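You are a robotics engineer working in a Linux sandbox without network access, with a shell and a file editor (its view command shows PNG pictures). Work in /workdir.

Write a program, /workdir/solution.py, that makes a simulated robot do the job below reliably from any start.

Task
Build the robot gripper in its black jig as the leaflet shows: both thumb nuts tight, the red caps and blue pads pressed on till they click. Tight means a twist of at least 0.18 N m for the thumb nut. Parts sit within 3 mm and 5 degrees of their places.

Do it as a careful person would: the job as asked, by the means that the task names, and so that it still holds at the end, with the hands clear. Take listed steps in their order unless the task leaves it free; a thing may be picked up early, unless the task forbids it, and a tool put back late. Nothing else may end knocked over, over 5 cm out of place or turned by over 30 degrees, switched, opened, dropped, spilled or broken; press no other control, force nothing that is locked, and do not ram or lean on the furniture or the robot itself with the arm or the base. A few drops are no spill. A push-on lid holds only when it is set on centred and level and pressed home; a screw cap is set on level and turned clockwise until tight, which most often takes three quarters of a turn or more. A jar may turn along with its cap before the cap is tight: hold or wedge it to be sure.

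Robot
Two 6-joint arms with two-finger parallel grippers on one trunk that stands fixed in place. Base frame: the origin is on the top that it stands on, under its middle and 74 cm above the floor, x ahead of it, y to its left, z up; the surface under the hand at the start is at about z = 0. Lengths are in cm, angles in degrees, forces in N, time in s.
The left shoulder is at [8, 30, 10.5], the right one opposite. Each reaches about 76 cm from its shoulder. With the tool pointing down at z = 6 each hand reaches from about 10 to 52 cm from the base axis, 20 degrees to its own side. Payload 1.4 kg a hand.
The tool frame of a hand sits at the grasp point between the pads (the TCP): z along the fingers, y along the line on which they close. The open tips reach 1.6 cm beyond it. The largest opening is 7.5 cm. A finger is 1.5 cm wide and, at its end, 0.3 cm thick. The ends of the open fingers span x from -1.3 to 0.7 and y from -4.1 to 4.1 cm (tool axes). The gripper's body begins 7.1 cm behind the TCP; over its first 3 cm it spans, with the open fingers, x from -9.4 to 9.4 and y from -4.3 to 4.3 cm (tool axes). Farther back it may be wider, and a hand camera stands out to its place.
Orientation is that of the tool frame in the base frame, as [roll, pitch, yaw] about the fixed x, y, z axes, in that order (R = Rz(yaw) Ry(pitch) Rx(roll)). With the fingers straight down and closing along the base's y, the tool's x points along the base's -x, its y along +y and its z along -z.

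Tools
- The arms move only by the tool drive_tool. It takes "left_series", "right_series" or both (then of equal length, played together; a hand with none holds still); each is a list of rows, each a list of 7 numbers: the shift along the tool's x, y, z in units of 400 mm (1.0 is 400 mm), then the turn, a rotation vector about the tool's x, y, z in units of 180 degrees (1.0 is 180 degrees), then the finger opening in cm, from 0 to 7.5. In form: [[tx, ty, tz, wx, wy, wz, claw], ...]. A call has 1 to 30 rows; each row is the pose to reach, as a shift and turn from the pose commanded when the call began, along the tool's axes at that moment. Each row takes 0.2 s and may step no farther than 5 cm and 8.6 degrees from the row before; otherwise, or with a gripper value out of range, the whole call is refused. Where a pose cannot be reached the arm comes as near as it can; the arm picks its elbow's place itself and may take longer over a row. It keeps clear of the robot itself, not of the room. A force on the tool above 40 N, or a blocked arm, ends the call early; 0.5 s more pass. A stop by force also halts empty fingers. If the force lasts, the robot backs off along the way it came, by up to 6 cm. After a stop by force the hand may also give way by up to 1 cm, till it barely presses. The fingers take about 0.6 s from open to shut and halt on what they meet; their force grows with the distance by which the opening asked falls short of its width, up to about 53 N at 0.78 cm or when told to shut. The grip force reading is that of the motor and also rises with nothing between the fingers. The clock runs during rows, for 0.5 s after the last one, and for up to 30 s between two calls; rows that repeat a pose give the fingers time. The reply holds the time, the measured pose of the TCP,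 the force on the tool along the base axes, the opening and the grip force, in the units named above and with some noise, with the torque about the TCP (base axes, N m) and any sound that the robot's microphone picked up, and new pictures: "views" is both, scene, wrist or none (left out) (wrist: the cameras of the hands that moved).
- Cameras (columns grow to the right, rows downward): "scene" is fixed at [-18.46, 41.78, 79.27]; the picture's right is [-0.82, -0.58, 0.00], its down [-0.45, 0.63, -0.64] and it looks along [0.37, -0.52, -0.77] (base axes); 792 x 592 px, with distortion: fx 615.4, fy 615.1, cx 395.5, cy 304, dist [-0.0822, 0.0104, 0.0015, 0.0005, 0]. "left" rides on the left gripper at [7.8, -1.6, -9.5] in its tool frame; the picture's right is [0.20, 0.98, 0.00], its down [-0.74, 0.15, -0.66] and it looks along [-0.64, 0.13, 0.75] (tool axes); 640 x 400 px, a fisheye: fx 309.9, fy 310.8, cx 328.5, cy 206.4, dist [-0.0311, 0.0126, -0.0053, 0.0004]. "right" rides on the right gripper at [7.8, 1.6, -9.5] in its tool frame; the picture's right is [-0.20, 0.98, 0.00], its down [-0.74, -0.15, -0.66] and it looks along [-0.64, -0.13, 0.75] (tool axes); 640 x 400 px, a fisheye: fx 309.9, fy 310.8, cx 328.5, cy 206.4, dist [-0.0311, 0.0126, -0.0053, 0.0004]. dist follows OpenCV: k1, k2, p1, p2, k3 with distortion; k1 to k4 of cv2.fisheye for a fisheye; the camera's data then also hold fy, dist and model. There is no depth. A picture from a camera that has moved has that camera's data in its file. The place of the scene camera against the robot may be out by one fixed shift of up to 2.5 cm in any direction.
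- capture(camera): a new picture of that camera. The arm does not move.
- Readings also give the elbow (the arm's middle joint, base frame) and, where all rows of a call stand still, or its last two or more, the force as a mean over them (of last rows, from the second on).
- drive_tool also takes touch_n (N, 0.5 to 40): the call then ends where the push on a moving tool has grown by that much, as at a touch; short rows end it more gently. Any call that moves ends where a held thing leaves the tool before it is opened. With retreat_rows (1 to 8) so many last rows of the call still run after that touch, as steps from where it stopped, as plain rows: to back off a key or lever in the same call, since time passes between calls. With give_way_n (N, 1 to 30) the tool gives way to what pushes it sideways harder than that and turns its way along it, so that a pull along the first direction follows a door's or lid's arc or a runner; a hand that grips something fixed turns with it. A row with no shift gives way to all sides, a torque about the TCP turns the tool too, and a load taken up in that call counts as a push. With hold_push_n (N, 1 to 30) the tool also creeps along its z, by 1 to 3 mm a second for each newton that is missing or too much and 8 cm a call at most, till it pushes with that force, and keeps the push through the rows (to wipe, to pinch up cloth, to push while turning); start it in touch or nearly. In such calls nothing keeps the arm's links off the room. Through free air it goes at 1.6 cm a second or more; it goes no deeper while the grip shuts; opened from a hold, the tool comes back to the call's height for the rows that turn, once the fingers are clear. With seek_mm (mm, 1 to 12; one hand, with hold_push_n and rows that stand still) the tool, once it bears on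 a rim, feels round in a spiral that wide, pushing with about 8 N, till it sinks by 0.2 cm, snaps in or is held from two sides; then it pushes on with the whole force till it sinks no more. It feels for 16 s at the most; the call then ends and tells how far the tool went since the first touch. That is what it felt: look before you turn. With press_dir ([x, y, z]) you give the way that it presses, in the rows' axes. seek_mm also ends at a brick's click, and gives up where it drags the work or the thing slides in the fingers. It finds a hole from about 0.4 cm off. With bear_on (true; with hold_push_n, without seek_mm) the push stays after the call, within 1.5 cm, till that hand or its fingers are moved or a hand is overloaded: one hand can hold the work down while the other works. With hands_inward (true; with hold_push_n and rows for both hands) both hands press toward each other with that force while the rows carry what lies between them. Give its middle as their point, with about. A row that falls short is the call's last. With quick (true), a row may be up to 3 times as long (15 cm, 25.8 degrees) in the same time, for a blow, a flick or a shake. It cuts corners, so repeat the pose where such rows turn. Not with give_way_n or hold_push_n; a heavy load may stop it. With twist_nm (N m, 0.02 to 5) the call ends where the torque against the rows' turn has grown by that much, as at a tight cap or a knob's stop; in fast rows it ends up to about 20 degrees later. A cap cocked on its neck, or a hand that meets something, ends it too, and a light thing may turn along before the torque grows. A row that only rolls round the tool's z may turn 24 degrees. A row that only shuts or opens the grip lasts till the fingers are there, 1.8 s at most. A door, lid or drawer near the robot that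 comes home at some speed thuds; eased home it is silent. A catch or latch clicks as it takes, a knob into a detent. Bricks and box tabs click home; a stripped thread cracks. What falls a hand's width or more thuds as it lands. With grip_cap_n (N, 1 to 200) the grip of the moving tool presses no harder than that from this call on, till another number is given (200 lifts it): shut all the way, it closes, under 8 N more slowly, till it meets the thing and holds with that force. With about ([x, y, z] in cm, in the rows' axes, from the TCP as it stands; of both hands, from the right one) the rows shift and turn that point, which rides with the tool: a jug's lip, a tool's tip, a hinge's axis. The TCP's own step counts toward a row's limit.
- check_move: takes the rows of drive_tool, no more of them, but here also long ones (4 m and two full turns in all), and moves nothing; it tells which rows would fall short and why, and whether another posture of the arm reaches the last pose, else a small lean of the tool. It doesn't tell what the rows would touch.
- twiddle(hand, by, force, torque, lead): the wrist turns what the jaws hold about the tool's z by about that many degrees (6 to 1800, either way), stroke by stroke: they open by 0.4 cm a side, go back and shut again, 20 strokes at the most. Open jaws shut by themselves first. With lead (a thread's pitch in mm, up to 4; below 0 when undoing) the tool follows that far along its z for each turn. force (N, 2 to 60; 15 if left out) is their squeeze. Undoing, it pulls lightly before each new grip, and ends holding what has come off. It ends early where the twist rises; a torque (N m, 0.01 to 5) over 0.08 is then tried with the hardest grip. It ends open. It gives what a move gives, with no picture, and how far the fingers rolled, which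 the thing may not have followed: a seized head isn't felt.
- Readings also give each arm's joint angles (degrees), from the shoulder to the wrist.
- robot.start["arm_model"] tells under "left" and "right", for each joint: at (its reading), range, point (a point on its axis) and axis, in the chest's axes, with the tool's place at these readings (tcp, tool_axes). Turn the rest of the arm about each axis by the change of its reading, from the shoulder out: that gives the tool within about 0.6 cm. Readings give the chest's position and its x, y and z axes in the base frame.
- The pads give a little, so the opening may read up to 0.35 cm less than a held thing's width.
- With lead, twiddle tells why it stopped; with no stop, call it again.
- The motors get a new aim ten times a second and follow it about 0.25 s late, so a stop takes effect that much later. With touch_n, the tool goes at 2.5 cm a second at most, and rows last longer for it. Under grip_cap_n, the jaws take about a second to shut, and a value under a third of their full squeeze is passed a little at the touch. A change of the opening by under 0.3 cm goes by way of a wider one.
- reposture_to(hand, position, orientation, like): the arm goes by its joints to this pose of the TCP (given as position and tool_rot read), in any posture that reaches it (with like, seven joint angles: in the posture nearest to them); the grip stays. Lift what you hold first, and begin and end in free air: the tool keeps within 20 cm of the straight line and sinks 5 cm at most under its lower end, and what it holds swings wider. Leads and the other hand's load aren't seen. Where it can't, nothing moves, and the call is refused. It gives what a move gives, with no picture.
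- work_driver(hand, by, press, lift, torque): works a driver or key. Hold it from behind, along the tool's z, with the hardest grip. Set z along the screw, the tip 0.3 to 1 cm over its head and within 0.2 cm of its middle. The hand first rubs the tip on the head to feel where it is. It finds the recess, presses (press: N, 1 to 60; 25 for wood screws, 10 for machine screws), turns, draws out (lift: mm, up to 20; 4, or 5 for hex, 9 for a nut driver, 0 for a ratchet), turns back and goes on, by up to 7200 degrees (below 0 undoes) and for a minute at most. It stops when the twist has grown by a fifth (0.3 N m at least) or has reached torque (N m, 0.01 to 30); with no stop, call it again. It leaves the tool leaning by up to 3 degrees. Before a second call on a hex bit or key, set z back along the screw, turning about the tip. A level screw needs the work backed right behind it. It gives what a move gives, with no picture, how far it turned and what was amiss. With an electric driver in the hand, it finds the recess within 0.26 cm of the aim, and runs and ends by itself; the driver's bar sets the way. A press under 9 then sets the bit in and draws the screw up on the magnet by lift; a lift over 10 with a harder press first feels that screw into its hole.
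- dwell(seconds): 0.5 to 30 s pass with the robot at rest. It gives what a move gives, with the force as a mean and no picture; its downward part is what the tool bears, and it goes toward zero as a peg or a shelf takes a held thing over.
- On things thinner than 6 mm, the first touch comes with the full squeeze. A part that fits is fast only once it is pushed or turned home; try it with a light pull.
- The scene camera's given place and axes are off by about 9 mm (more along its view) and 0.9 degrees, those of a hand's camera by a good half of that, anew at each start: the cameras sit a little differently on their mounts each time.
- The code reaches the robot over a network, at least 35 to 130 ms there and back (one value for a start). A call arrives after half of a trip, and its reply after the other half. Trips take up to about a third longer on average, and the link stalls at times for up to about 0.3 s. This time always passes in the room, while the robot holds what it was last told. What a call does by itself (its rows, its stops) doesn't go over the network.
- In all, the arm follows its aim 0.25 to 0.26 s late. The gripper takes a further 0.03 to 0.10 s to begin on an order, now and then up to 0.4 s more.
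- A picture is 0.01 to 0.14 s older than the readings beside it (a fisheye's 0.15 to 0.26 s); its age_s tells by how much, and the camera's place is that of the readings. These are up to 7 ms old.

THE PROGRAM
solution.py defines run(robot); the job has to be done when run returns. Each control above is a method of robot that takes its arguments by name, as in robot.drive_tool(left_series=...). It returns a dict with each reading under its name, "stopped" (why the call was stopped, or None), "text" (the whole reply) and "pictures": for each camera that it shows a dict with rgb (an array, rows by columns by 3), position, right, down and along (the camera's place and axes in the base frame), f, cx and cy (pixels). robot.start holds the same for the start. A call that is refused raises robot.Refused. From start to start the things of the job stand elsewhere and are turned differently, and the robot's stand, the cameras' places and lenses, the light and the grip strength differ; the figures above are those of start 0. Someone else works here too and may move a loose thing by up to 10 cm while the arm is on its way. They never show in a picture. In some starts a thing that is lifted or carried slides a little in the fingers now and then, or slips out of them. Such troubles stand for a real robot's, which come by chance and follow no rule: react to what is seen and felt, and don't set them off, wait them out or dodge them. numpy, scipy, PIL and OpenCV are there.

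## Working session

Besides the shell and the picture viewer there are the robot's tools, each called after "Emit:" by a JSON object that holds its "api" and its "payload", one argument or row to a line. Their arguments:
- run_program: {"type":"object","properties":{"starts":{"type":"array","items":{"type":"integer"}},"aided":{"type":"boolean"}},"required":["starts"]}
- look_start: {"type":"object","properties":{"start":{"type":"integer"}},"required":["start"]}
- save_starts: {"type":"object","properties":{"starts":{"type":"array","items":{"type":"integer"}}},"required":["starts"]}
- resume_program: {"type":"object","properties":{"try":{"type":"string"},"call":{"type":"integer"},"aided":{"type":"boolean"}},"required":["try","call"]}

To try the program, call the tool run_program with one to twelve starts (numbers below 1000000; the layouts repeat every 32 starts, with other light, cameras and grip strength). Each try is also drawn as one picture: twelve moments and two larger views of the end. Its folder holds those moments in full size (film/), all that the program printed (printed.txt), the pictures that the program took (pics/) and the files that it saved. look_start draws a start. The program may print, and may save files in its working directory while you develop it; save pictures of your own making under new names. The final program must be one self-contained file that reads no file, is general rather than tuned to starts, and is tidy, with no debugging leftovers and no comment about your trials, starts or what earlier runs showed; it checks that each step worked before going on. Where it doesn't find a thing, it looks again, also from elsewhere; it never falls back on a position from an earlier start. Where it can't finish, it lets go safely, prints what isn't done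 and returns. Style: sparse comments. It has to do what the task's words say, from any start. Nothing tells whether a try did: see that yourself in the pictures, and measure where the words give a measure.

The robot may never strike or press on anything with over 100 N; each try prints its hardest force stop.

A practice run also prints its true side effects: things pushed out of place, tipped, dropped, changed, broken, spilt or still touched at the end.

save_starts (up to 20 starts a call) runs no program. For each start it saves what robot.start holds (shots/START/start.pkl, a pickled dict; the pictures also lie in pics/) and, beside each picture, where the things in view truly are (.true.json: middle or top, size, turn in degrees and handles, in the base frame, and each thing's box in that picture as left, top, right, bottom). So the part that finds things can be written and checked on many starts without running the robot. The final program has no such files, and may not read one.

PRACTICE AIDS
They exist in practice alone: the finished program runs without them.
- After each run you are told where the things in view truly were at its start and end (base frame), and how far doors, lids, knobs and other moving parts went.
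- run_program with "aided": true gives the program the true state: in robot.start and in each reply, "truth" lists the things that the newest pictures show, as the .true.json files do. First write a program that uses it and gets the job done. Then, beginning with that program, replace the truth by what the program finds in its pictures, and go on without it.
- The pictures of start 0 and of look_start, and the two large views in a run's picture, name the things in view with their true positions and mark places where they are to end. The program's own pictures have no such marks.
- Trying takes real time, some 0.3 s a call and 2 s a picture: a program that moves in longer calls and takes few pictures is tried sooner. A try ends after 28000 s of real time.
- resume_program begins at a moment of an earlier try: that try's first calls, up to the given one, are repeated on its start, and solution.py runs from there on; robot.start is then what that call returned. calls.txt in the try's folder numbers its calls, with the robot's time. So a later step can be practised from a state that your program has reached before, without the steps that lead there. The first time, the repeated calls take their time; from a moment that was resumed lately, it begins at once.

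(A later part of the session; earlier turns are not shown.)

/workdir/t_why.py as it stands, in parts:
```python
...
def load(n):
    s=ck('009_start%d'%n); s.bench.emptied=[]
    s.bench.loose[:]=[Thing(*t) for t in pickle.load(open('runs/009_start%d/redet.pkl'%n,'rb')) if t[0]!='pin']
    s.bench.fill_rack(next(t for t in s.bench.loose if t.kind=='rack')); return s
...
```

```bash
cd /workdir; free -m; nproc; dmesg 2>/dev/null | tail -3; cat /sys/fs/cgroup/memory.events /sys/fs/cgroup/memory.peak /sys/fs/cgroup/cpu.max 2>/dev/null; df -h /workdir | tail -1; python - <<'EOF'
import pickle,numpy as np,glob
for d in ['runs/009_start31','runs/016_start31','runs/016_start0','runs/015_start2']:
    L=pickle.load(open(d+'/log.pkl','rb')); t=np.array([c[4] for c in L['calls']]); print(d,len(t),'in calls %.0f'%t.sum(),t[:30].round(0))
EOF
cat runs/016_start0/dbg.txt | cut -c1-330; cat runs/016_start11/dbg.txt | head -8 | cut -c1-700
```

```text
               total        used        free      shared  buff/cache   available
Mem:            3984         274        3804          13          60        3710
Swap:              0           0           0
2
/dev/vda        252G  3.5G   78G   5% /
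runs/009_start31 32 in calls 77 [1. 1. 3. 3. 3. 2. 4. 3. 3. 2. 2. 3. 2. 3. 2. 2. 2. 3. 4. 2. 2. 2. 2. 2.
 2. 3. 3. 3. 2. 3.]
runs/016_start31 30 in calls 118 [2. 3. 5. 5. 5. 3. 6. 4. 4. 4. 3. 5. 3. 4. 3. 4. 3. 4. 2. 5. 3. 4. 4. 5.
 5. 3. 4. 3. 4. 4.]
runs/016_start0 284 in calls 615 [3. 2. 5. 4. 3. 3. 4. 4. 5. 3. 4. 5. 5. 5. 5. 4. 3. 3. 4. 4. 3. 2. 3. 6.
 4. 3. 3. 3. 3. 4.]
runs/015_start2 206 in calls 423 [3. 2. 3. 3. 2. 4. 4. 4. 2. 3. 5. 4. 4. 3. 2. 3. 3. 4. 4. 3. 4. 3. 3. 3.
 3. 3. 4. 2. 1. 1.]
 @36
palm left p8 r0 s0 w5.0 [-22. -19.] seen 0.62 0.70 touch -0.02 width 4.95 held 0.69 0.69 [ 0.04  0.   -0.14] jig 0.82 creep [-0.04 -0.06  0.04] 4/0 [-0.01 -0.    0.01]  jig 0.71 check 0.70 264 [ 0.01 -0.01  0.02  0.03 -0.44  0.14] @61
left finger left p8 r0 s0 w1.6 [-33.  -2.] TROUBLE the left finger is not where it was
left finger right p15 r0 s0 w1.6 [-25.  -5.] seen 0.66 0.74 touch 0.04 width 1.56 held 0.72 0.72 [-0.06 -0.12 -0.27] jig 0.83 creep [-0.06 -0.03 -0.05] 4/0 [-0.03 -0.03  0.03]  NOJIG check 0.73 254 [-0.06 -0.05  0.    0.02  0.18  0.21] @90
right finger right p-15 r0 s0 w1.6 [-23.  11.] seen 0.56 0.64 touch 0.02 width 1.56 held 0.67 0.67 [ 0.1   0.04 -0.5 ] jig 0.85 creep [ 0.06 -0.02  0.07] 4/0 [ 0.01  0.01 -0.07]  NOJIG check 0.68 268 [ 0.01 -0.05 -0.08  0.67 -0.56  0.63] @116
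pin right p0 r0 s0 w0.8 [23.  5.] seen 0.68 0.78 pin 0.72 width 0.66 held 0.51 0.53 [-0.04 -0.03  0.34] jig 0.85 creep [ 0.02 -0.14  0.05] creep [-0.01  0.05  0.14] 4/0 [-0.02  0.03 -0.07]  jig 0.85 check 0.73 25 [-0.03  0.07 -0.    0.1   0.09  0.03] @138
pin right p0 r0 s0 w0.8 [19.  5.] seen 0.64 0.76 pin 0.76 width 0.66 held 0.57 0.63 [ 0.15  0.45 -8.28] jig 0.85 held 0.58 0.65 [-0.01  0.11  9.37] jig 0.85 held 0.52 0.45 [ 0.01  0.   -0.02] jig 0.85 creep [ 0.06 -0.01  0.13] 4/0 [-0.03 -0.08 -0.73]  jig 0.85 check 0.67 26 [-0.03  0.04 -0.    0.04  0.1  -0.01] @156
pin right p0 r0 s0 w0.8 [16.  5.] seen 0.57 0.75 pin 0.75 width 0.66 held 0.66 0.55 [-0.03 -0.01  0.16] jig 0.85 creep [-0.03 -0.03  0.15] 4/0 [-0.01 -0.03  0.3 ]  jig 0.84 check 0.69 25 [ 0.01 -0.04 -0.01  0.01  0.03  0.01] @173
pin right p0 r0 s0 w0.8 [12.  5.] seen 0.49 0.75 pin 0.77 width 0.66 held 0.51 0.54 [ 0.02 -0.    0.16] jig 0.85 creep [ 0.   -0.08 -0.06] creep [-0.08  0.04  0.21] 4/0 [-0.11  0.04  0.92]  8/3 [-0.09  0.09  0.84]  6/0 [-0.09  0.09  0.85]  8/4 [-0.11  0.04  0.83]  8/0 [-0.11  0.05  0.83]  held 0.68 0.72 [0.01 0.01 0.11] jig 0.84
link right p0 r0 s0 w1.6 [ 12. -16.] seen 0.68 0.76 touch 0.01 width 1.52 held 0.76 0.75 [ 0.01 -0.05 -0.57] jig 0.85 creep [0.1  0.01 0.1 ] creep [-0.09  0.    0.17] 4/0 [-0.16 -0.1   0.16]  jig 0.85 check 0.81 94 [-0.03 -0.08 -0.01  0.19 -0.11 -0.11] @234
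link right p15 r0 s0 w1.6 [10. 13.] seen 0.72 0.81 touch -0.05 width 1.52 held 0.76 0.76 [ 0.02 -0.04 -0.37] jig 0.84 creep [-0.13 -0.05  0.12] creep [ 0.07 -0.07  0.21] creep [ 0.05 -0.02  0.09] 4/0 [ 0.02 -0.03  0.3 ]  jig 0.84 check 0.83 81 [ 0.05 -0.    0.03  0.27  0.03 -0.21] @264
link right p-8 r0 s0 w1.6 [26. -7.] seen 0.73 0.82 touch 0.02 width 1.52 held 0.78 0.77 [ 0.02 -0.04 -0.64] jig 0.85 creep [-0.03 -0.02  0.04] 4/0 [-0.05 -0.    0.19]  jig 0.82 check 0.82 97 [-0.07 -0.04 -0.    0.14 -0.09 -0.08] @283
RESULT ~^^^^^^^^^^^^^^^^^^^^^^^^^^^^^^^^^^^^
  File "solution.py", line 722, in gap_to
    shape.distance(apply(inv(between), thing.shape.p)).min()]
    ~~~~~~~~~~~~~~~~~~~~~~~~~~~~~~~~~~~~~~~~~~~~~~~~~~~~~~^^
    return umr_minimum(a, axis, None, out, keepdims, initial, where)
ValueError: zero-size array to reduction operation minimum which has no identity

 @31
palm left p8 r0 s0 w5.0 [-14.  -4.] seen 0.61 0.71 touch -0.04 width 4.96 held 0.67 0.67 [ 0.06 -0.06  0.06] jig 0.83 creep [ 0.06 -0.09 -0.04] creep [-0.15  0.07 -0.07] creep [ 0.13 -0.07  0.39] 4/0 [0.29 0.02 0.2 ]  jig 0.74 check 0.44 287 [-0.17  0.08  0.21 -0.37 -0.93  0.43] @63
RESULT ~^^^^^^^^^^^^^^^^^^^^^^^^^^^^^^^^^^^^
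  File "solution.py", line 722, in gap_to
    shape.distance(apply(inv(between), thing.shape.p)).min()]
    ~~~~~~~~~~~~~~~~~~~~~~~~~~~~~~~~~~~~~~~~~~~~~~~~~~~~~~^^
    return umr_minimum(a, axis, None, out, keepdims, initial, where)
```

```bash
cd /workdir && ls && wc -l src/*.py && cat mk.sh
```

```text
ba.py
cal1.py
dev.py
devsrc
exp
fake.py
geom.py
geom_old.py
jigba.py
jigba2.py
jigba3.py
jigfit.pkl
jigobs.pkl
jigposes.pkl
jigs.pkl
kinfit.py
kinfit2.py
look.py
m_grip.py
m_jig.py
m_parts.py
mk.sh
mm.py
mont.py
pics
prep.py
resume.txt
rp.py
runs
sf.py
shots
solution.py
src
src_bak1
start0
t1.py
t_det.py
t_fake.py
t_held.py
t_jig.py
t_none.py
t_plan.py
t_rough.py
t_see.py
t_sph.py
t_stop.py
t_why.py
v
views.pkl
  124 src/a_geom.py
   59 src/b_cam.py
  250 src/c_edges.py
  102 src/d_models.py
  119 src/e_calib.py
  299 src/f_arms.py
  212 src/g_find.py
  145 src/h_scout.py
   93 src/i_grasp.py
  255 src/j_handle.py
  214 src/k_build.py
 1872 total
#!/bin/bash
# mk.sh exp/eN.py : dev build
cat src/[a-y]_*.py > geom.py; cat geom.py devsrc/log.py $1 > solution.py; python -c "import solution"
```

```bash
cd /workdir && cat src/a_geom.py src/b_cam.py src/c_edges.py src/d_models.py
```

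```text
from collections import Counter
from contextlib import suppress
from functools import lru_cache
from itertools import product

import cv2
import numpy as np
from scipy import ndimage
from scipy.spatial import ConvexHull
from scipy.spatial.distance import cdist
from scipy.spatial.transform import Rotation

rad, deg, norm = np.radians, np.degrees, np.linalg.norm


# ---------------------------------------------------------------- poses (cm, degrees)

def shift(x=0.0, y=0.0, z=0.0):
    T = np.eye(4)
    T[:3, 3] = x, y, z
    return T


def turn(axis, angle):
    c, s = np.cos(rad(angle)), np.sin(rad(angle))
    i, j = (axis + 1) % 3, (axis + 2) % 3
    T = np.eye(4)
    T[i, i], T[i, j], T[j, i], T[j, j] = c, -s, s, c
    return T


def flat(x, y, yaw=0.0, z=0.0):
    return shift(x, y, z) @ turn(2, yaw)


def inv(T):
    out = np.eye(4)
    out[:3, :3] = T[:3, :3].T
    out[:3, 3] = -T[:3, :3].T @ T[:3, 3]
    return out


def apply(T, points):
    return np.asarray(points, float) @ T[:3, :3].T + T[:3, 3]


def from_vec(v):
    T = np.eye(4)
    T[:3, :3] = cv2.Rodrigues(rad(np.asarray(v[3:6], float)))[0]
    T[:3, 3] = v[:3]
    return T


def to_vec(T):
    return np.r_[T[:3, 3], Rotation.from_matrix(T[:3, :3]).as_rotvec(degrees=True)]


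def yaw_of(T):
    return deg(np.arctan2(T[1, 0], T[0, 0]))


def tilt_of(T):
    return deg(np.arccos(min(1.0, abs(T[2, 2]))))


def wrap(angle, period=360.0):
    return (angle + period / 2) % period - period / 2


def heading(angle):
    return np.array([np.cos(rad(angle)), np.sin(rad(angle))])


DOWN = turn(1, 180)


def tool_pose(p, yaw, pitch=0.0, roll=0.0):
    """Fingers down; the camera looks towards `yaw`, and `pitch` swings the fingers that way."""
    return shift(*p) @ turn(2, yaw) @ turn(0, roll) @ turn(1, -pitch) @ DOWN


# ---------------------------------------------------------------- arm kinematics

UPPER, FORE, WRIST, HAND = 26.4, (24.5, 6.0), 7.4, (4.4, 0.0, 16.63)


class Chain:
    """One arm's links. Joints: azimuth, shoulder, elbow, wrist pitch, wrist lean, roll."""

    def __init__(self, side):
        self.base = np.array([6.0, 30.0 * side, 10.5])
        swing = sorted((148.0 * side, -173.0 * side))
        self.low = np.array([swing[0], -88, 2, -88, -88, -118.0])
        self.high = np.array([swing[1], 118, 175, 88, 88, 118.0])

    def frames(self, q):
        f1 = shift(*self.base) @ turn(2, q[0])
        f2 = f1 @ shift(2) @ turn(1, q[1])
        f3 = f2 @ shift(z=UPPER) @ turn(1, q[2] - 90)
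        f4 = f3 @ shift(FORE[0], 0, FORE[1]) @ turn(1, q[3] - 90)
        f5 = f4 @ shift(z=-WRIST) @ turn(0, q[4])
        f6 = f5 @ turn(2, q[5])
        return np.array([f1, f2, f3, f4, f5, f6, f6 @ DOWN @ shift(*HAND)])

    def fk(self, q):
        return self.frames(q)[-1]

    def ik(self, T):
        p = T[:3, 3] - T[:3, :3] @ HAND - self.base
        azimuth = deg(np.arctan2(p[1], p[0]))
        R = turn(2, -azimuth) @ T @ DOWN
        pitch = np.arctan2(R[0, 2], R[2, 2])
        lean, roll = -np.arcsin(np.clip(R[1, 2], -1, 1)), np.arctan2(R[1, 0], R[1, 1])
        r, z = np.hypot(p[0], p[1]) - 2 + WRIST * np.sin(pitch), p[2] + WRIST * np.cos(pitch)
        fore, d = np.hypot(*FORE), np.hypot(r, z)
        if not 5 < d < UPPER + fore:
            return None
        shoulder = np.arctan2(r, z) - np.arccos((UPPER ** 2 + d * d - fore ** 2) / (2 * UPPER * d))
        elbow = np.pi - np.arccos((UPPER ** 2 + fore ** 2 - d * d) / (2 * UPPER * fore)) + np.arctan2(FORE[1], FORE[0])
        return np.r_[azimuth, deg([shoulder, elbow, pitch + np.pi - shoulder - elbow, lean, roll])]

    def slack(self, q):
        """Degrees left to the nearest joint limit or to a stretched elbow."""
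        return -90.0 if q is None else min((q - self.low).min(), (self.high - q).min(), q[2] - 26)


# ---------------------------------------------------------------- cameras

class Lens:
    def __init__(self, picture):
        self.f = np.array([picture["f"], picture["fy"]])
        self.c = np.array([picture["cx"], picture["cy"]])
        self.k = np.asarray(picture["dist"], float)
        self.fisheye = picture["model"] == "fisheye"
        self.size = picture["rgb"].shape[1::-1]

    def project(self, p):
        x, y, z = p[..., 0], p[..., 1], p[..., 2]
        k = self.k
        if self.fisheye:
            r = np.hypot(x, y) + 1e-9
            t = np.minimum(np.arctan2(r, z), 1.6)
            s = t * t
            g = t * (1 + s * (k[0] + s * (k[1] + s * (k[2] + s * k[3])))) / r
            return np.stack([x * g, y * g], -1) * self.f + self.c
        z = np.maximum(z, 1e-3)
        x, y = x / z, y / z
        s = np.minimum(x * x + y * y, 1.5)
        g = 1 + s * (k[0] + s * (k[1] + s * k[4]))
        return np.stack([x * g + 2 * k[2] * x * y + k[3] * (s + 2 * x * x),
                         y * g + 2 * k[3] * x * y + k[2] * (s + 2 * y * y)], -1) * self.f + self.c

    def rays(self, pixels):
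        pixels = np.asarray(pixels, float)
        K = np.array([[self.f[0], 0, self.c[0]], [0, self.f[1], self.c[1]], [0, 0, 1]])
        undo = cv2.fisheye.undistortPoints if self.fisheye else cv2.undistortPoints
        xy = undo(pixels.reshape(-1, 1, 2), K, self.k).reshape(pixels.shape)
        d = np.concatenate([xy, np.ones_like(xy[..., :1])], -1)
        return d / norm(d, axis=-1, keepdims=True)


def camera_pose(position, right, along):
    T = shift(*position)
    T[:3, :3] = Rotation.from_matrix(np.array([right, np.cross(along, right), along], float).T).as_matrix()
    return T


def camera_mount(side):
    return camera_pose((7.8, -1.6 * side, -9.4), (0.2028 * side, 0.9792, 0), (-0.6433, 0.1333 * side, 0.7539))


def read_pose(reply, hand):
    T = shift(*reply[hand + "_position"])
    T[:3, :3] = Rotation.from_euler("xyz", reply[hand + "_tool_rot"], degrees=True).as_matrix()
    return T


def sample(image, pixels):
    p = pixels.reshape(-1, 2).astype(np.float32)
    n = len(p)
    p = np.vstack([p, np.zeros((-n % 512, 2), np.float32)]).reshape(-1, 512, 2)
    out = cv2.remap(image, p, None, cv2.INTER_LINEAR, borderMode=cv2.BORDER_REPLICATE)
    return out.reshape(-1, *image.shape[2:])[:n].reshape(pixels.shape[:-1] + image.shape[2:])


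# ---------------------------------------------------------------- shapes and their outlines

PAD = 64
ANY, DARK, BRIGHT, LINE = 0, 1, -1, 2   # what lies inside an edge; LINE is a thin bright mark


def arc(centre, r, a0=0.0, a1=360.0, n=20):
    return np.asarray(centre) + r * heading(np.linspace(a0, a1, n, endpoint=a1 - a0 < 360)).T


def rounded(x0, x1, y0, y1, r):
    corners = (x1 - r, y1 - r), (x0 + r, y1 - r), (x0 + r, y0 + r), (x1 - r, y0 + r)
    return np.vstack([arc(c, r, 90 * i, 90 * i + 90, 5 if r else 1) for i, c in enumerate(corners)])


def stadium(a, b, r):
    way = deg(np.arctan2(b[1] - a[1], b[0] - a[0]))
    return np.vstack([arc(b, r, way - 90, way + 90, 11), arc(a, r, way + 90, way + 270, 11)])


def lifted(outline, z):
    return np.c_[outline, np.full(len(outline), float(z))]


class Shape:
    """Convex solids and surface marks, with points sampled along their edges."""

    def __init__(self, step=0.2):
        self.step = step
        self.solids, self.corners, self.rows = [], [], []

    def edge(self, a, b, na, nb, kind, crease):
        length = norm(b - a)
        n = max(1, int(length / self.step + 0.37))
        for t in (np.arange(n) + 0.5) / n:
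            self.rows.append([*(a + t * (b - a)), *((b - a) / length), *na, *nb,
                              kind, crease, length / n / 0.2, len(self.solids)])

    def hull(self, points, kind=ANY, crease=True, drawn=True):
        hull = ConvexHull(points)
        p, normals = hull.points, hull.equations[:, :3]
        edges = {}
        for i, face in enumerate(hull.simplices):
            for k, j in enumerate(hull.neighbors[i]):
                if i < j and normals[i] @ normals[j] < 0.9999:
                    edges[tuple(sorted(np.delete(face, k)))] = normals[i], normals[j]
        for (a, b), (na, nb) in sorted(edges.items()) if drawn else ():
            self.edge(p[a], p[b], na, nb, kind, crease and na @ nb < 0.5)
        self.solids.append(np.unique(hull.equations.round(5), axis=0))
        self.corners.append(p[hull.vertices])
        return self

    def prism(self, outline, z0, z1, **how):
        return self.hull(np.vstack([lifted(outline, z0), lifted(outline, z1)]), **how)

    def post(self, centre, r, z0, z1, taper=0.0, **how):
        rings = [lifted(arc(centre, r), z0), lifted(arc(centre, r), z1 - taper)]
        return self.hull(np.vstack(rings + [lifted(arc(centre, r - taper), z1)] * (taper > 0)), **how)

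    def mark(self, outline, z, kind=ANY, closed=True, plane=np.eye(4)):
        p, up = apply(plane, lifted(outline, z)), plane[:3, 2]
        for a, b in zip(p, np.roll(p, -1, 0)) if closed else zip(p, p[1:]):
            self.edge(a, b, np.cross(b - a, up) / norm(b - a), up, kind, 2)
        return self

    def done(self):
        r = np.array(self.rows).reshape(-1, 16)
        keep = np.ones(len(r), bool)
        for i, planes in enumerate(self.solids):
            for a, b in ((r[:, 6:9], r[:, 9:12]), (r[:, 9:12], r[:, 6:9])):
                inside = ((r[:, :3] + 0.06 * a - 0.03 * b) @ planes[:, :3].T + planes[:, 3] < 0).all(1)
                keep &= ~inside | (r[:, 15] == i) | (r[:, 13] == 2)
        r = r[keep]
        self.p, self.t, self.na, self.nb = r[:, :3], r[:, 3:6], r[:, 6:9], r[:, 9:12]
        self.kind, self.crease, self.weight = r[:, 12], r[:, 13], r[:, 14]
        self.planes = np.vstack(self.solids)
        self.starts = np.cumsum([0] + [len(s) for s in self.solids[:-1]])
        self.points = np.vstack(self.corners)
        self.centre = (self.points.min(0) + self.points.max(0)) / 2
        self.radius = norm(self.points - self.centre, axis=1).max()
        return self

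    def distance(self, points):
        """A lower bound of each point's distance from the shape; below zero inside it."""
        return np.maximum.reduceat(points @ self.planes[:, :3].T + self.planes[:, 3], self.starts, 1).min(1)

    def hides(self, eye, points, grow=-0.02):
        """Which of the points this shape hides from the eye (both in its own frame)."""
        at_eye = self.planes[:, :3] @ eye + self.planes[:, 3] - grow
        at_point = points @ self.planes[:, :3].T + self.planes[:, 3] - grow
        cross = at_eye / (at_eye - at_point + 1e-12)
        enter = np.where(at_eye > 0, np.where(at_point > 0, 2.0, cross), 0.0)
        leave = np.where((at_eye <= 0) & (at_point > 0), cross, 1.0)
        return (np.maximum.reduceat(enter, self.starts, 1) < np.minimum.reduceat(leave, self.starts, 1)).any(1)


class Picture:
    def __init__(self, picture):
        self.rgb = picture["rgb"]
        self.lens = Lens(picture)
        self.given = camera_pose(picture["position"], picture["right"], picture["along"])
        mix = np.array([[0.33, 0.45, 0.22], [0.9, -0.9, 0.0], [0.45, 0.45, -0.9]], np.float32)
        self.colour = cv2.transform(cv2.GaussianBlur(self.rgb.astype(np.float32), (0, 0), 0.6), mix)
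        self.maps = None

    def edge_maps(self):
        """How much of an edge each pixel lies on or beside, for twelve directions."""
        if self.maps is None:
            scale = np.sqrt(self.colour[..., :1] / 100 + 0.2) * 8
            gx, gy = (cv2.Sobel(self.colour, -1, *d) / scale for d in ((1, 0), (0, 1)))
            xx, xy, yy = (cv2.GaussianBlur((a * b).sum(2), (0, 0), 0.8) for a, b in ((gx, gx), (gx, gy), (gy, gy)))
            strength = np.maximum(((xx - yy) ** 2 + 4 * xy ** 2) ** 0.25 - 1.5, 0)
            strength /= strength + 4
            double = np.arctan2(2 * xy, xx - yy)
            self.maps = np.zeros((12, strength.shape[0] + 2 * PAD, strength.shape[1] + 2 * PAD), np.float32)
            for k in range(12):
                m = strength * np.maximum(np.cos(double - np.float32(k * np.pi / 6)), 0) ** 2
                self.maps[k, PAD:-PAD, PAD:-PAD] = cv2.GaussianBlur(cv2.dilate(m, np.ones((2, 2))), (0, 0), 1.0)
        return self.maps

    def shows(self, uv, margin=4):
        w, h = self.lens.size
        ok = (uv > margin).all(-1) & (uv < np.array([w, h]) - 1 - margin).all(-1)
        return ok & (norm(uv - self.lens.c, axis=-1) < 312 - margin) if self.lens.fisheye else ok


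class Trace:
    """The edges of a shape that a picture should show, and the picture's edges near them.

    `pose` and the poses of the `blockers` (shape, pose, margin) are in the camera's frame.
    """

    def __init__(self, picture, shape, pose, blockers=(), every=1):
        self.picture = picture
        eye = inv(pose)[:3, 3]
        sight = eye - shape.p
        fa, fb = (shape.na * sight).sum(1), (shape.nb * sight).sum(1)
        rim = (fa * fb < 0) & (shape.crease < 2)
        drawn = rim | (shape.crease == 1) & (fa > 0) & (fb > 0) | (shape.crease == 2) & (fb > 0)
        i = np.flatnonzero(drawn)[::every]
        self.whole = shape.weight[i].sum()
        i = i[picture.shows(picture.lens.project(apply(pose, shape.p[i])))]
        i = i[~shape.hides(eye, shape.p[i])]
        for other, place, margin in blockers:
            back = inv(place)
            i = i[~other.hides(back[:3, 3], apply(back @ pose, shape.p[i]), margin)]
        self.index, self.p, self.weight, self.rim = i, shape.p[i], shape.weight[i], rim[i]
        mark = shape.crease[i] == 2
        self.kind = np.where(self.rim | mark, shape.kind[i], ANY)
        self.uv = self.pixels(pose)
        along = picture.lens.project(apply(pose, self.p + 0.01 * shape.t[i])) - self.uv
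        self.along = along / (norm(along, axis=1, keepdims=True) + 1e-9)
        self.normal = self.along[:, ::-1] * (1, -1)
        out = shape.na[i] + shape.nb[i] * ~mark[:, None]
        out = picture.lens.project(apply(pose, self.p + 0.01 * out)) - self.uv
        self.normal *= np.where((out * self.normal).sum(1) < 0, -1, 1)[:, None]
        self.ways = np.round(np.arctan2(self.normal[:, 1], self.normal[:, 0]) * 12 / np.pi).astype(int) % 12
        self.weight = self.weight * np.clip(norm(along, axis=1) * 100 * norm(sight[i], axis=1)
                                            / picture.lens.f[0], 0, 1)

    def pixels(self, pose):
        return self.picture.lens.project(apply(pose, self.p))

    def slide(self, reach):
        """The shift in the picture that lays the outline best on edges, and its score."""
        maps = self.picture.edge_maps()
        total = np.zeros((2 * reach + 1, 2 * reach + 1), np.float32)
        for k, (u, v), w in zip(self.ways, np.round(self.uv + 0.5).astype(int) + PAD, self.weight.astype(np.float32)):
            total += w * maps[k, v - reach:v + reach + 1, u - reach:u + reach + 1]
        v, u = np.unravel_index(total.argmax(), total.shape)
        return np.array([u - reach, v - reach], float), total[v, u] / (self.weight.sum() + 1)

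    def scores(self, uv):
        """How well the outline lies on edges for each set of pixels."""
        u, v = np.moveaxis(np.clip(np.round(uv + 0.5), -PAD, self.picture.lens.size).astype(int) + PAD, -1, 0)
        return self.picture.edge_maps()[self.ways, v, u] @ self.weight / (self.weight.sum() + 1)

    def profile(self, reach):
        """Edge strength at whole pixels along each normal."""
        s = np.arange(-reach - 2, reach + 3)
        at = self.uv[:, None] + s[:, None] * self.normal[:, None]
        c = sum(sample(self.picture.colour, at + k * self.along[:, None]) for k in (-1.2, 0, 1.2)) / 3
        slope = (c[:, 3:-1] - c[:, 1:-3]) / 2
        light = c[..., 0]
        ridge = light[:, 2:-2] - np.maximum(light[:, :-4], light[:, 4:]) / 2 - (light[:, :-4] + light[:, 4:]) / 4
        kind = self.kind[:, None]
        strength = np.where(kind == ANY, norm(slope, axis=2), np.where(kind == LINE, ridge, slope[..., 0] * kind))
        return strength, np.sqrt(light[:, 2:-2] / 100 + 0.2)

    def search(self, reach):
        strength, scale = self.profile(reach + 1)
        a, b, c = strength[:, :-2], strength[:, 1:-1], strength[:, 2:]
        peak = np.where((b > a) & (b >= c), b / scale[:, 1:-1], 0)
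        place = np.arange(-reach, reach + 1) + 0.5 * (a - c) / np.minimum(a - 2 * b + c, -1e-6)
        best = np.argsort(-peak, axis=1)[:, :4]
        self.offsets = np.clip(np.take_along_axis(place, best, 1), -reach - 1, reach + 1)
        peak = np.maximum(np.take_along_axis(peak, best, 1) - 1.5, 0)
        self.strengths = peak / (peak + 5) * np.sqrt(peak / (peak[:, :1] + 1e-6))
        return self

    def moved(self, pose):
        return ((self.pixels(pose) - self.uv) * self.normal).sum(1)

    def match(self, moved, spread):
        """Each point's distance to its likely edge, and how likely that edge is."""
        gap = self.offsets - moved[:, None]
        like = self.strengths * np.exp(-0.5 * (gap / spread) ** 2)
        total = like.sum(1)
        return (like * gap).sum(1) / (total + 1e-9), total / (total + 0.15)

    def support(self, pose):
        """The share of the outline in view that lies on an edge of the picture."""
        return float(self.weight @ self.match(self.moved(pose), 0.8)[1] / (self.weight.sum() + 1e-9))


class Fit:
    """A shape's pose in a camera's frame, refined on the picture's edges.

    `prior` and `info` are inverse covariances of a small move in the shape's own frame.
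    """

    def __init__(self, picture, shape, pose, prior, blockers=(), reaches=(6, 3), mean=None):
        mean = pose if mean is None else mean
        steps = np.diag([0.01, 0.01, 0.01, 0.1, 0.1, 0.1])
        self.info, self.support, self.seen, self.pose = np.zeros((6, 6)), 0.0, 0.0, pose
        for reach in reaches:
            self.trace = trace = Trace(picture, shape, pose, blockers)
            if len(trace.p) < 6:
                return
            trace.search(reach)
            J = np.stack([trace.moved(pose @ from_vec(d)) / d.sum() for d in steps], 1)
            for spread in np.geomspace(reach / 2, max(0.7, reach / 6), 6):
                gap, trust = trace.match(trace.moved(pose), spread)
                w = trace.weight * trust * 0.5 / max(1.0, spread)
                self.info = J.T @ (J * w[:, None])
                pull = J.T @ (w * gap) - prior @ to_vec(inv(mean) @ pose)
                pose = pose @ from_vec(np.linalg.solve(self.info + prior, pull))
        self.pose, self.support, self.seen = pose, trace.support(pose), trace.weight.sum()


def sure(*sigmas):
    return np.diag(1 / np.square(np.array(sigmas, float)))


def panned(picture, pose, uv, step):
    """The pose after a turn about the camera that moves pixel uv by step."""
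    a, b = picture.lens.rays([uv, uv + step])
    return from_vec(np.r_[0, 0, 0, deg(np.cross(a, b))]) @ pose


# ---------------------------------------------------------------- the kit

PALM_Y, KNUCKLE, POSTS = -5.66, (3.735, 1.69), ((0.0, 0.0), (3.105, -1.2))
HOLES, STUD, PEGS = ((1.6, 1.505), (4.705, 0.305)), (2.92, -1.385), ((1.553, -0.6), (0.0, 2.78))
PITCH, BLADE_Y = 3.6, 6.04


def both(points):
    return [(m * x, y) for x, y in points for m in (1, -1)]


def jig_shape():
    s = Shape(0.3).prism(rounded(-9.477, 9.477, -10.722, 10.722, 0.66), -0.83, 0, kind=DARK, crease=False)
    for m in (1, -1):
        s.mark(rounded(m * 3.734 - 0.851, m * 3.734 + 0.851, 2.52, 9.4, 0.31), 0, LINE)
        s.mark(stadium((m * 3.738, 1.682), (m * 6.846, 0.495), 0.947), 0, LINE)
        bar = (5.921, 0.35), (5.986, 0.6), (6.28, 0.6)
        s.hull([(m * x, PALM_Y + y, z) for y in (-2.55, 2.55) for x, z in bar], BRIGHT, False)
        for k in (1, -1):
            bar = (2.594, 0.35), (2.765, 0.6), (2.973, 0.6)
            s.hull([(m * x, PALM_Y + k * y, z) for x in (3.61, 5.865) for y, z in bar], BRIGHT, False)
            s.mark(arc((m * 8.322, k * 9.57), 0.458, n=12), 0.27, BRIGHT)
    for peg in both(np.add(PEGS, KNUCKLE)):
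        s.mark(arc(peg, 0.29, n=10), 0.605, BRIGHT)
    s.mark(np.array([(-1.2, -8.3), (-1.2, -9.043), (1.2, -9.043), (1.2, -8.3)]), 0, LINE, False)
    return s.done()


def palm_shape():
    outline = rounded(-5.785, 5.785, -2.487, 2.487, 0.49)
    s = Shape().prism(outline, 0, 1.39, drawn=False).mark(outline, 1.39)
    s.prism(rounded(-1.56, 1.56, -2.49, -1.755, 0), 1.39, 2.38)
    s.prism(rounded(-0.9, 0.9, -3.3, -2.49, 0), 0.1, 2.0, drawn=False)
    for hole in both(HOLES):
        s.mark(arc(hole, 0.497), 1.39)
    for stud in both([STUD]):
        s.post(stud, 0.61, 1.39, 2.43).post(stud, 0.296, 2.43, 4.0)
    return s.done()


def finger_shape(m):
    posts = np.multiply(POSTS, (m, 1))
    s = Shape().prism(stadium(*posts, 0.895), 0.03, 1.34).prism(rounded(-0.8, 0.8, 0, 4.28, 0), 0.03, 1.34)
    s.prism(rounded(-0.8, 0.8, 4.28, 7.6, 0), 0.03, 0.55).prism(rounded(-0.24, 0.24, 5.03, 7.05, 0), 0.55, 1.84)
    for post, peg in zip(posts, np.multiply(PEGS, (m, 1))):
        s.post(post, 0.393, 1.34, 3.27, 0.08).mark(arc(peg, 0.352), 1.34)
    return s.done()


def cover_shape():
    s = Shape().prism(rounded(-5.78, 5.78, -2.485, 2.485, 0.51), 0.05, 0.76, crease=False)
    for hole, r in zip(both([*HOLES, STUD]), (0.46, 0.46, 0.46, 0.46, 0.365, 0.365)):
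        s.mark(arc(hole, r), 0.76)
    return s.done()


def link_shape():
    s = Shape().prism(stadium((0, -3.115), (0, 3.115), 0.777), 0.08, 0.9, crease=False)
    return s.mark(arc((0, 3.112), 0.465), 0.9).mark(arc((0, -3.112), 0.465), 0.9).done()


def rack_shape():
    outline = rounded(-6.99, 6.99, -1.795, 1.795, 0.48)
    s = Shape().prism(outline, 0, 1.6, drawn=False).mark(outline, 1.6)
    for k in range(4):
        s.mark(arc(((k - 1.5) * PITCH, 0), 0.555), 1.6)
    return s.done()


def leaflet_shape(half=21.0):
    s = Shape(1.0).hull([(x, y, z) for x in (-half, half) for y, z in ((0, 0), (15, 26), (20, 0))], drawn=False)
    s.prism(rounded(-half, half, -1, 0, 0), 0, 0.8, drawn=False)
    face = turn(0, 60)
    s.mark(rounded(-half, half, 0, 30, 0), 0.05, plane=face)
    s.mark(rounded(10.78, 19.56, 1.54, 11.6, 0), 0.05, DARK, plane=face)
    for left in (-19.6, 18.8), (-9.5, 17.5), (0.5, 17.6), (10.6, 17.7), (-19.6, 4.3), (-9.5, 4.1), (0.5, 5.7):
        s.mark(np.add(left, [(0, 0), (5.9, -1.85), (9, 2.8), (3.1, 4.65)]), 0.05, DARK, plane=face)
    return s.done()


@lru_cache(None)
def jaw_shape(opening):
    s = Shape()
    rings = ((0.6, -0.6), (0, 0.27), 1.31), ((0.6, -2.91), (0.07, 0.755), -1.35), ((0.63, -6.75), (0.35, 2.46), -5.5)
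    for m in (1, -1):
        tip, neck, root = ([(x, m * (opening / 2 + y), z) for x in xs for y in ys] for xs, ys, z in rings)
        s.hull(tip + neck, DARK, False).hull(neck + root, DARK, False)
    half = max(4.4, opening / 2 + 3)
    return s.prism(rounded(-11, 0.9, -half, half, 0), -10, -5.3, drawn=False).done()


SHAPES = {
    "jig": jig_shape(), "palm": palm_shape(), "right finger": finger_shape(1), "left finger": finger_shape(-1),
    "cover": cover_shape(), "link": link_shape(), "rack": rack_shape(), "leaflet": leaflet_shape(),
    "pin": Shape().post((0, 0), 0.385, 0, 3.28, 0.08).mark(arc((0, 0), 0.32, n=14), 3.28).done(),
    "pad": Shape().prism(rounded(-0.752, 0.752, -1.502, 1.502, 0.19), 0.08, 1.86, crease=False).done(),
    "cap": Shape().post((0, 0), 0.735, 0.08, 1.22, crease=False).done(),
    "nut": Shape().post((0, 0), 1.26, 0.56, 1.48, crease=False).post((0, 0), 0.7, 0, 0.56, drawn=False)
                  .mark(arc((0, 0), 0.33), 1.48).done(),
}
```

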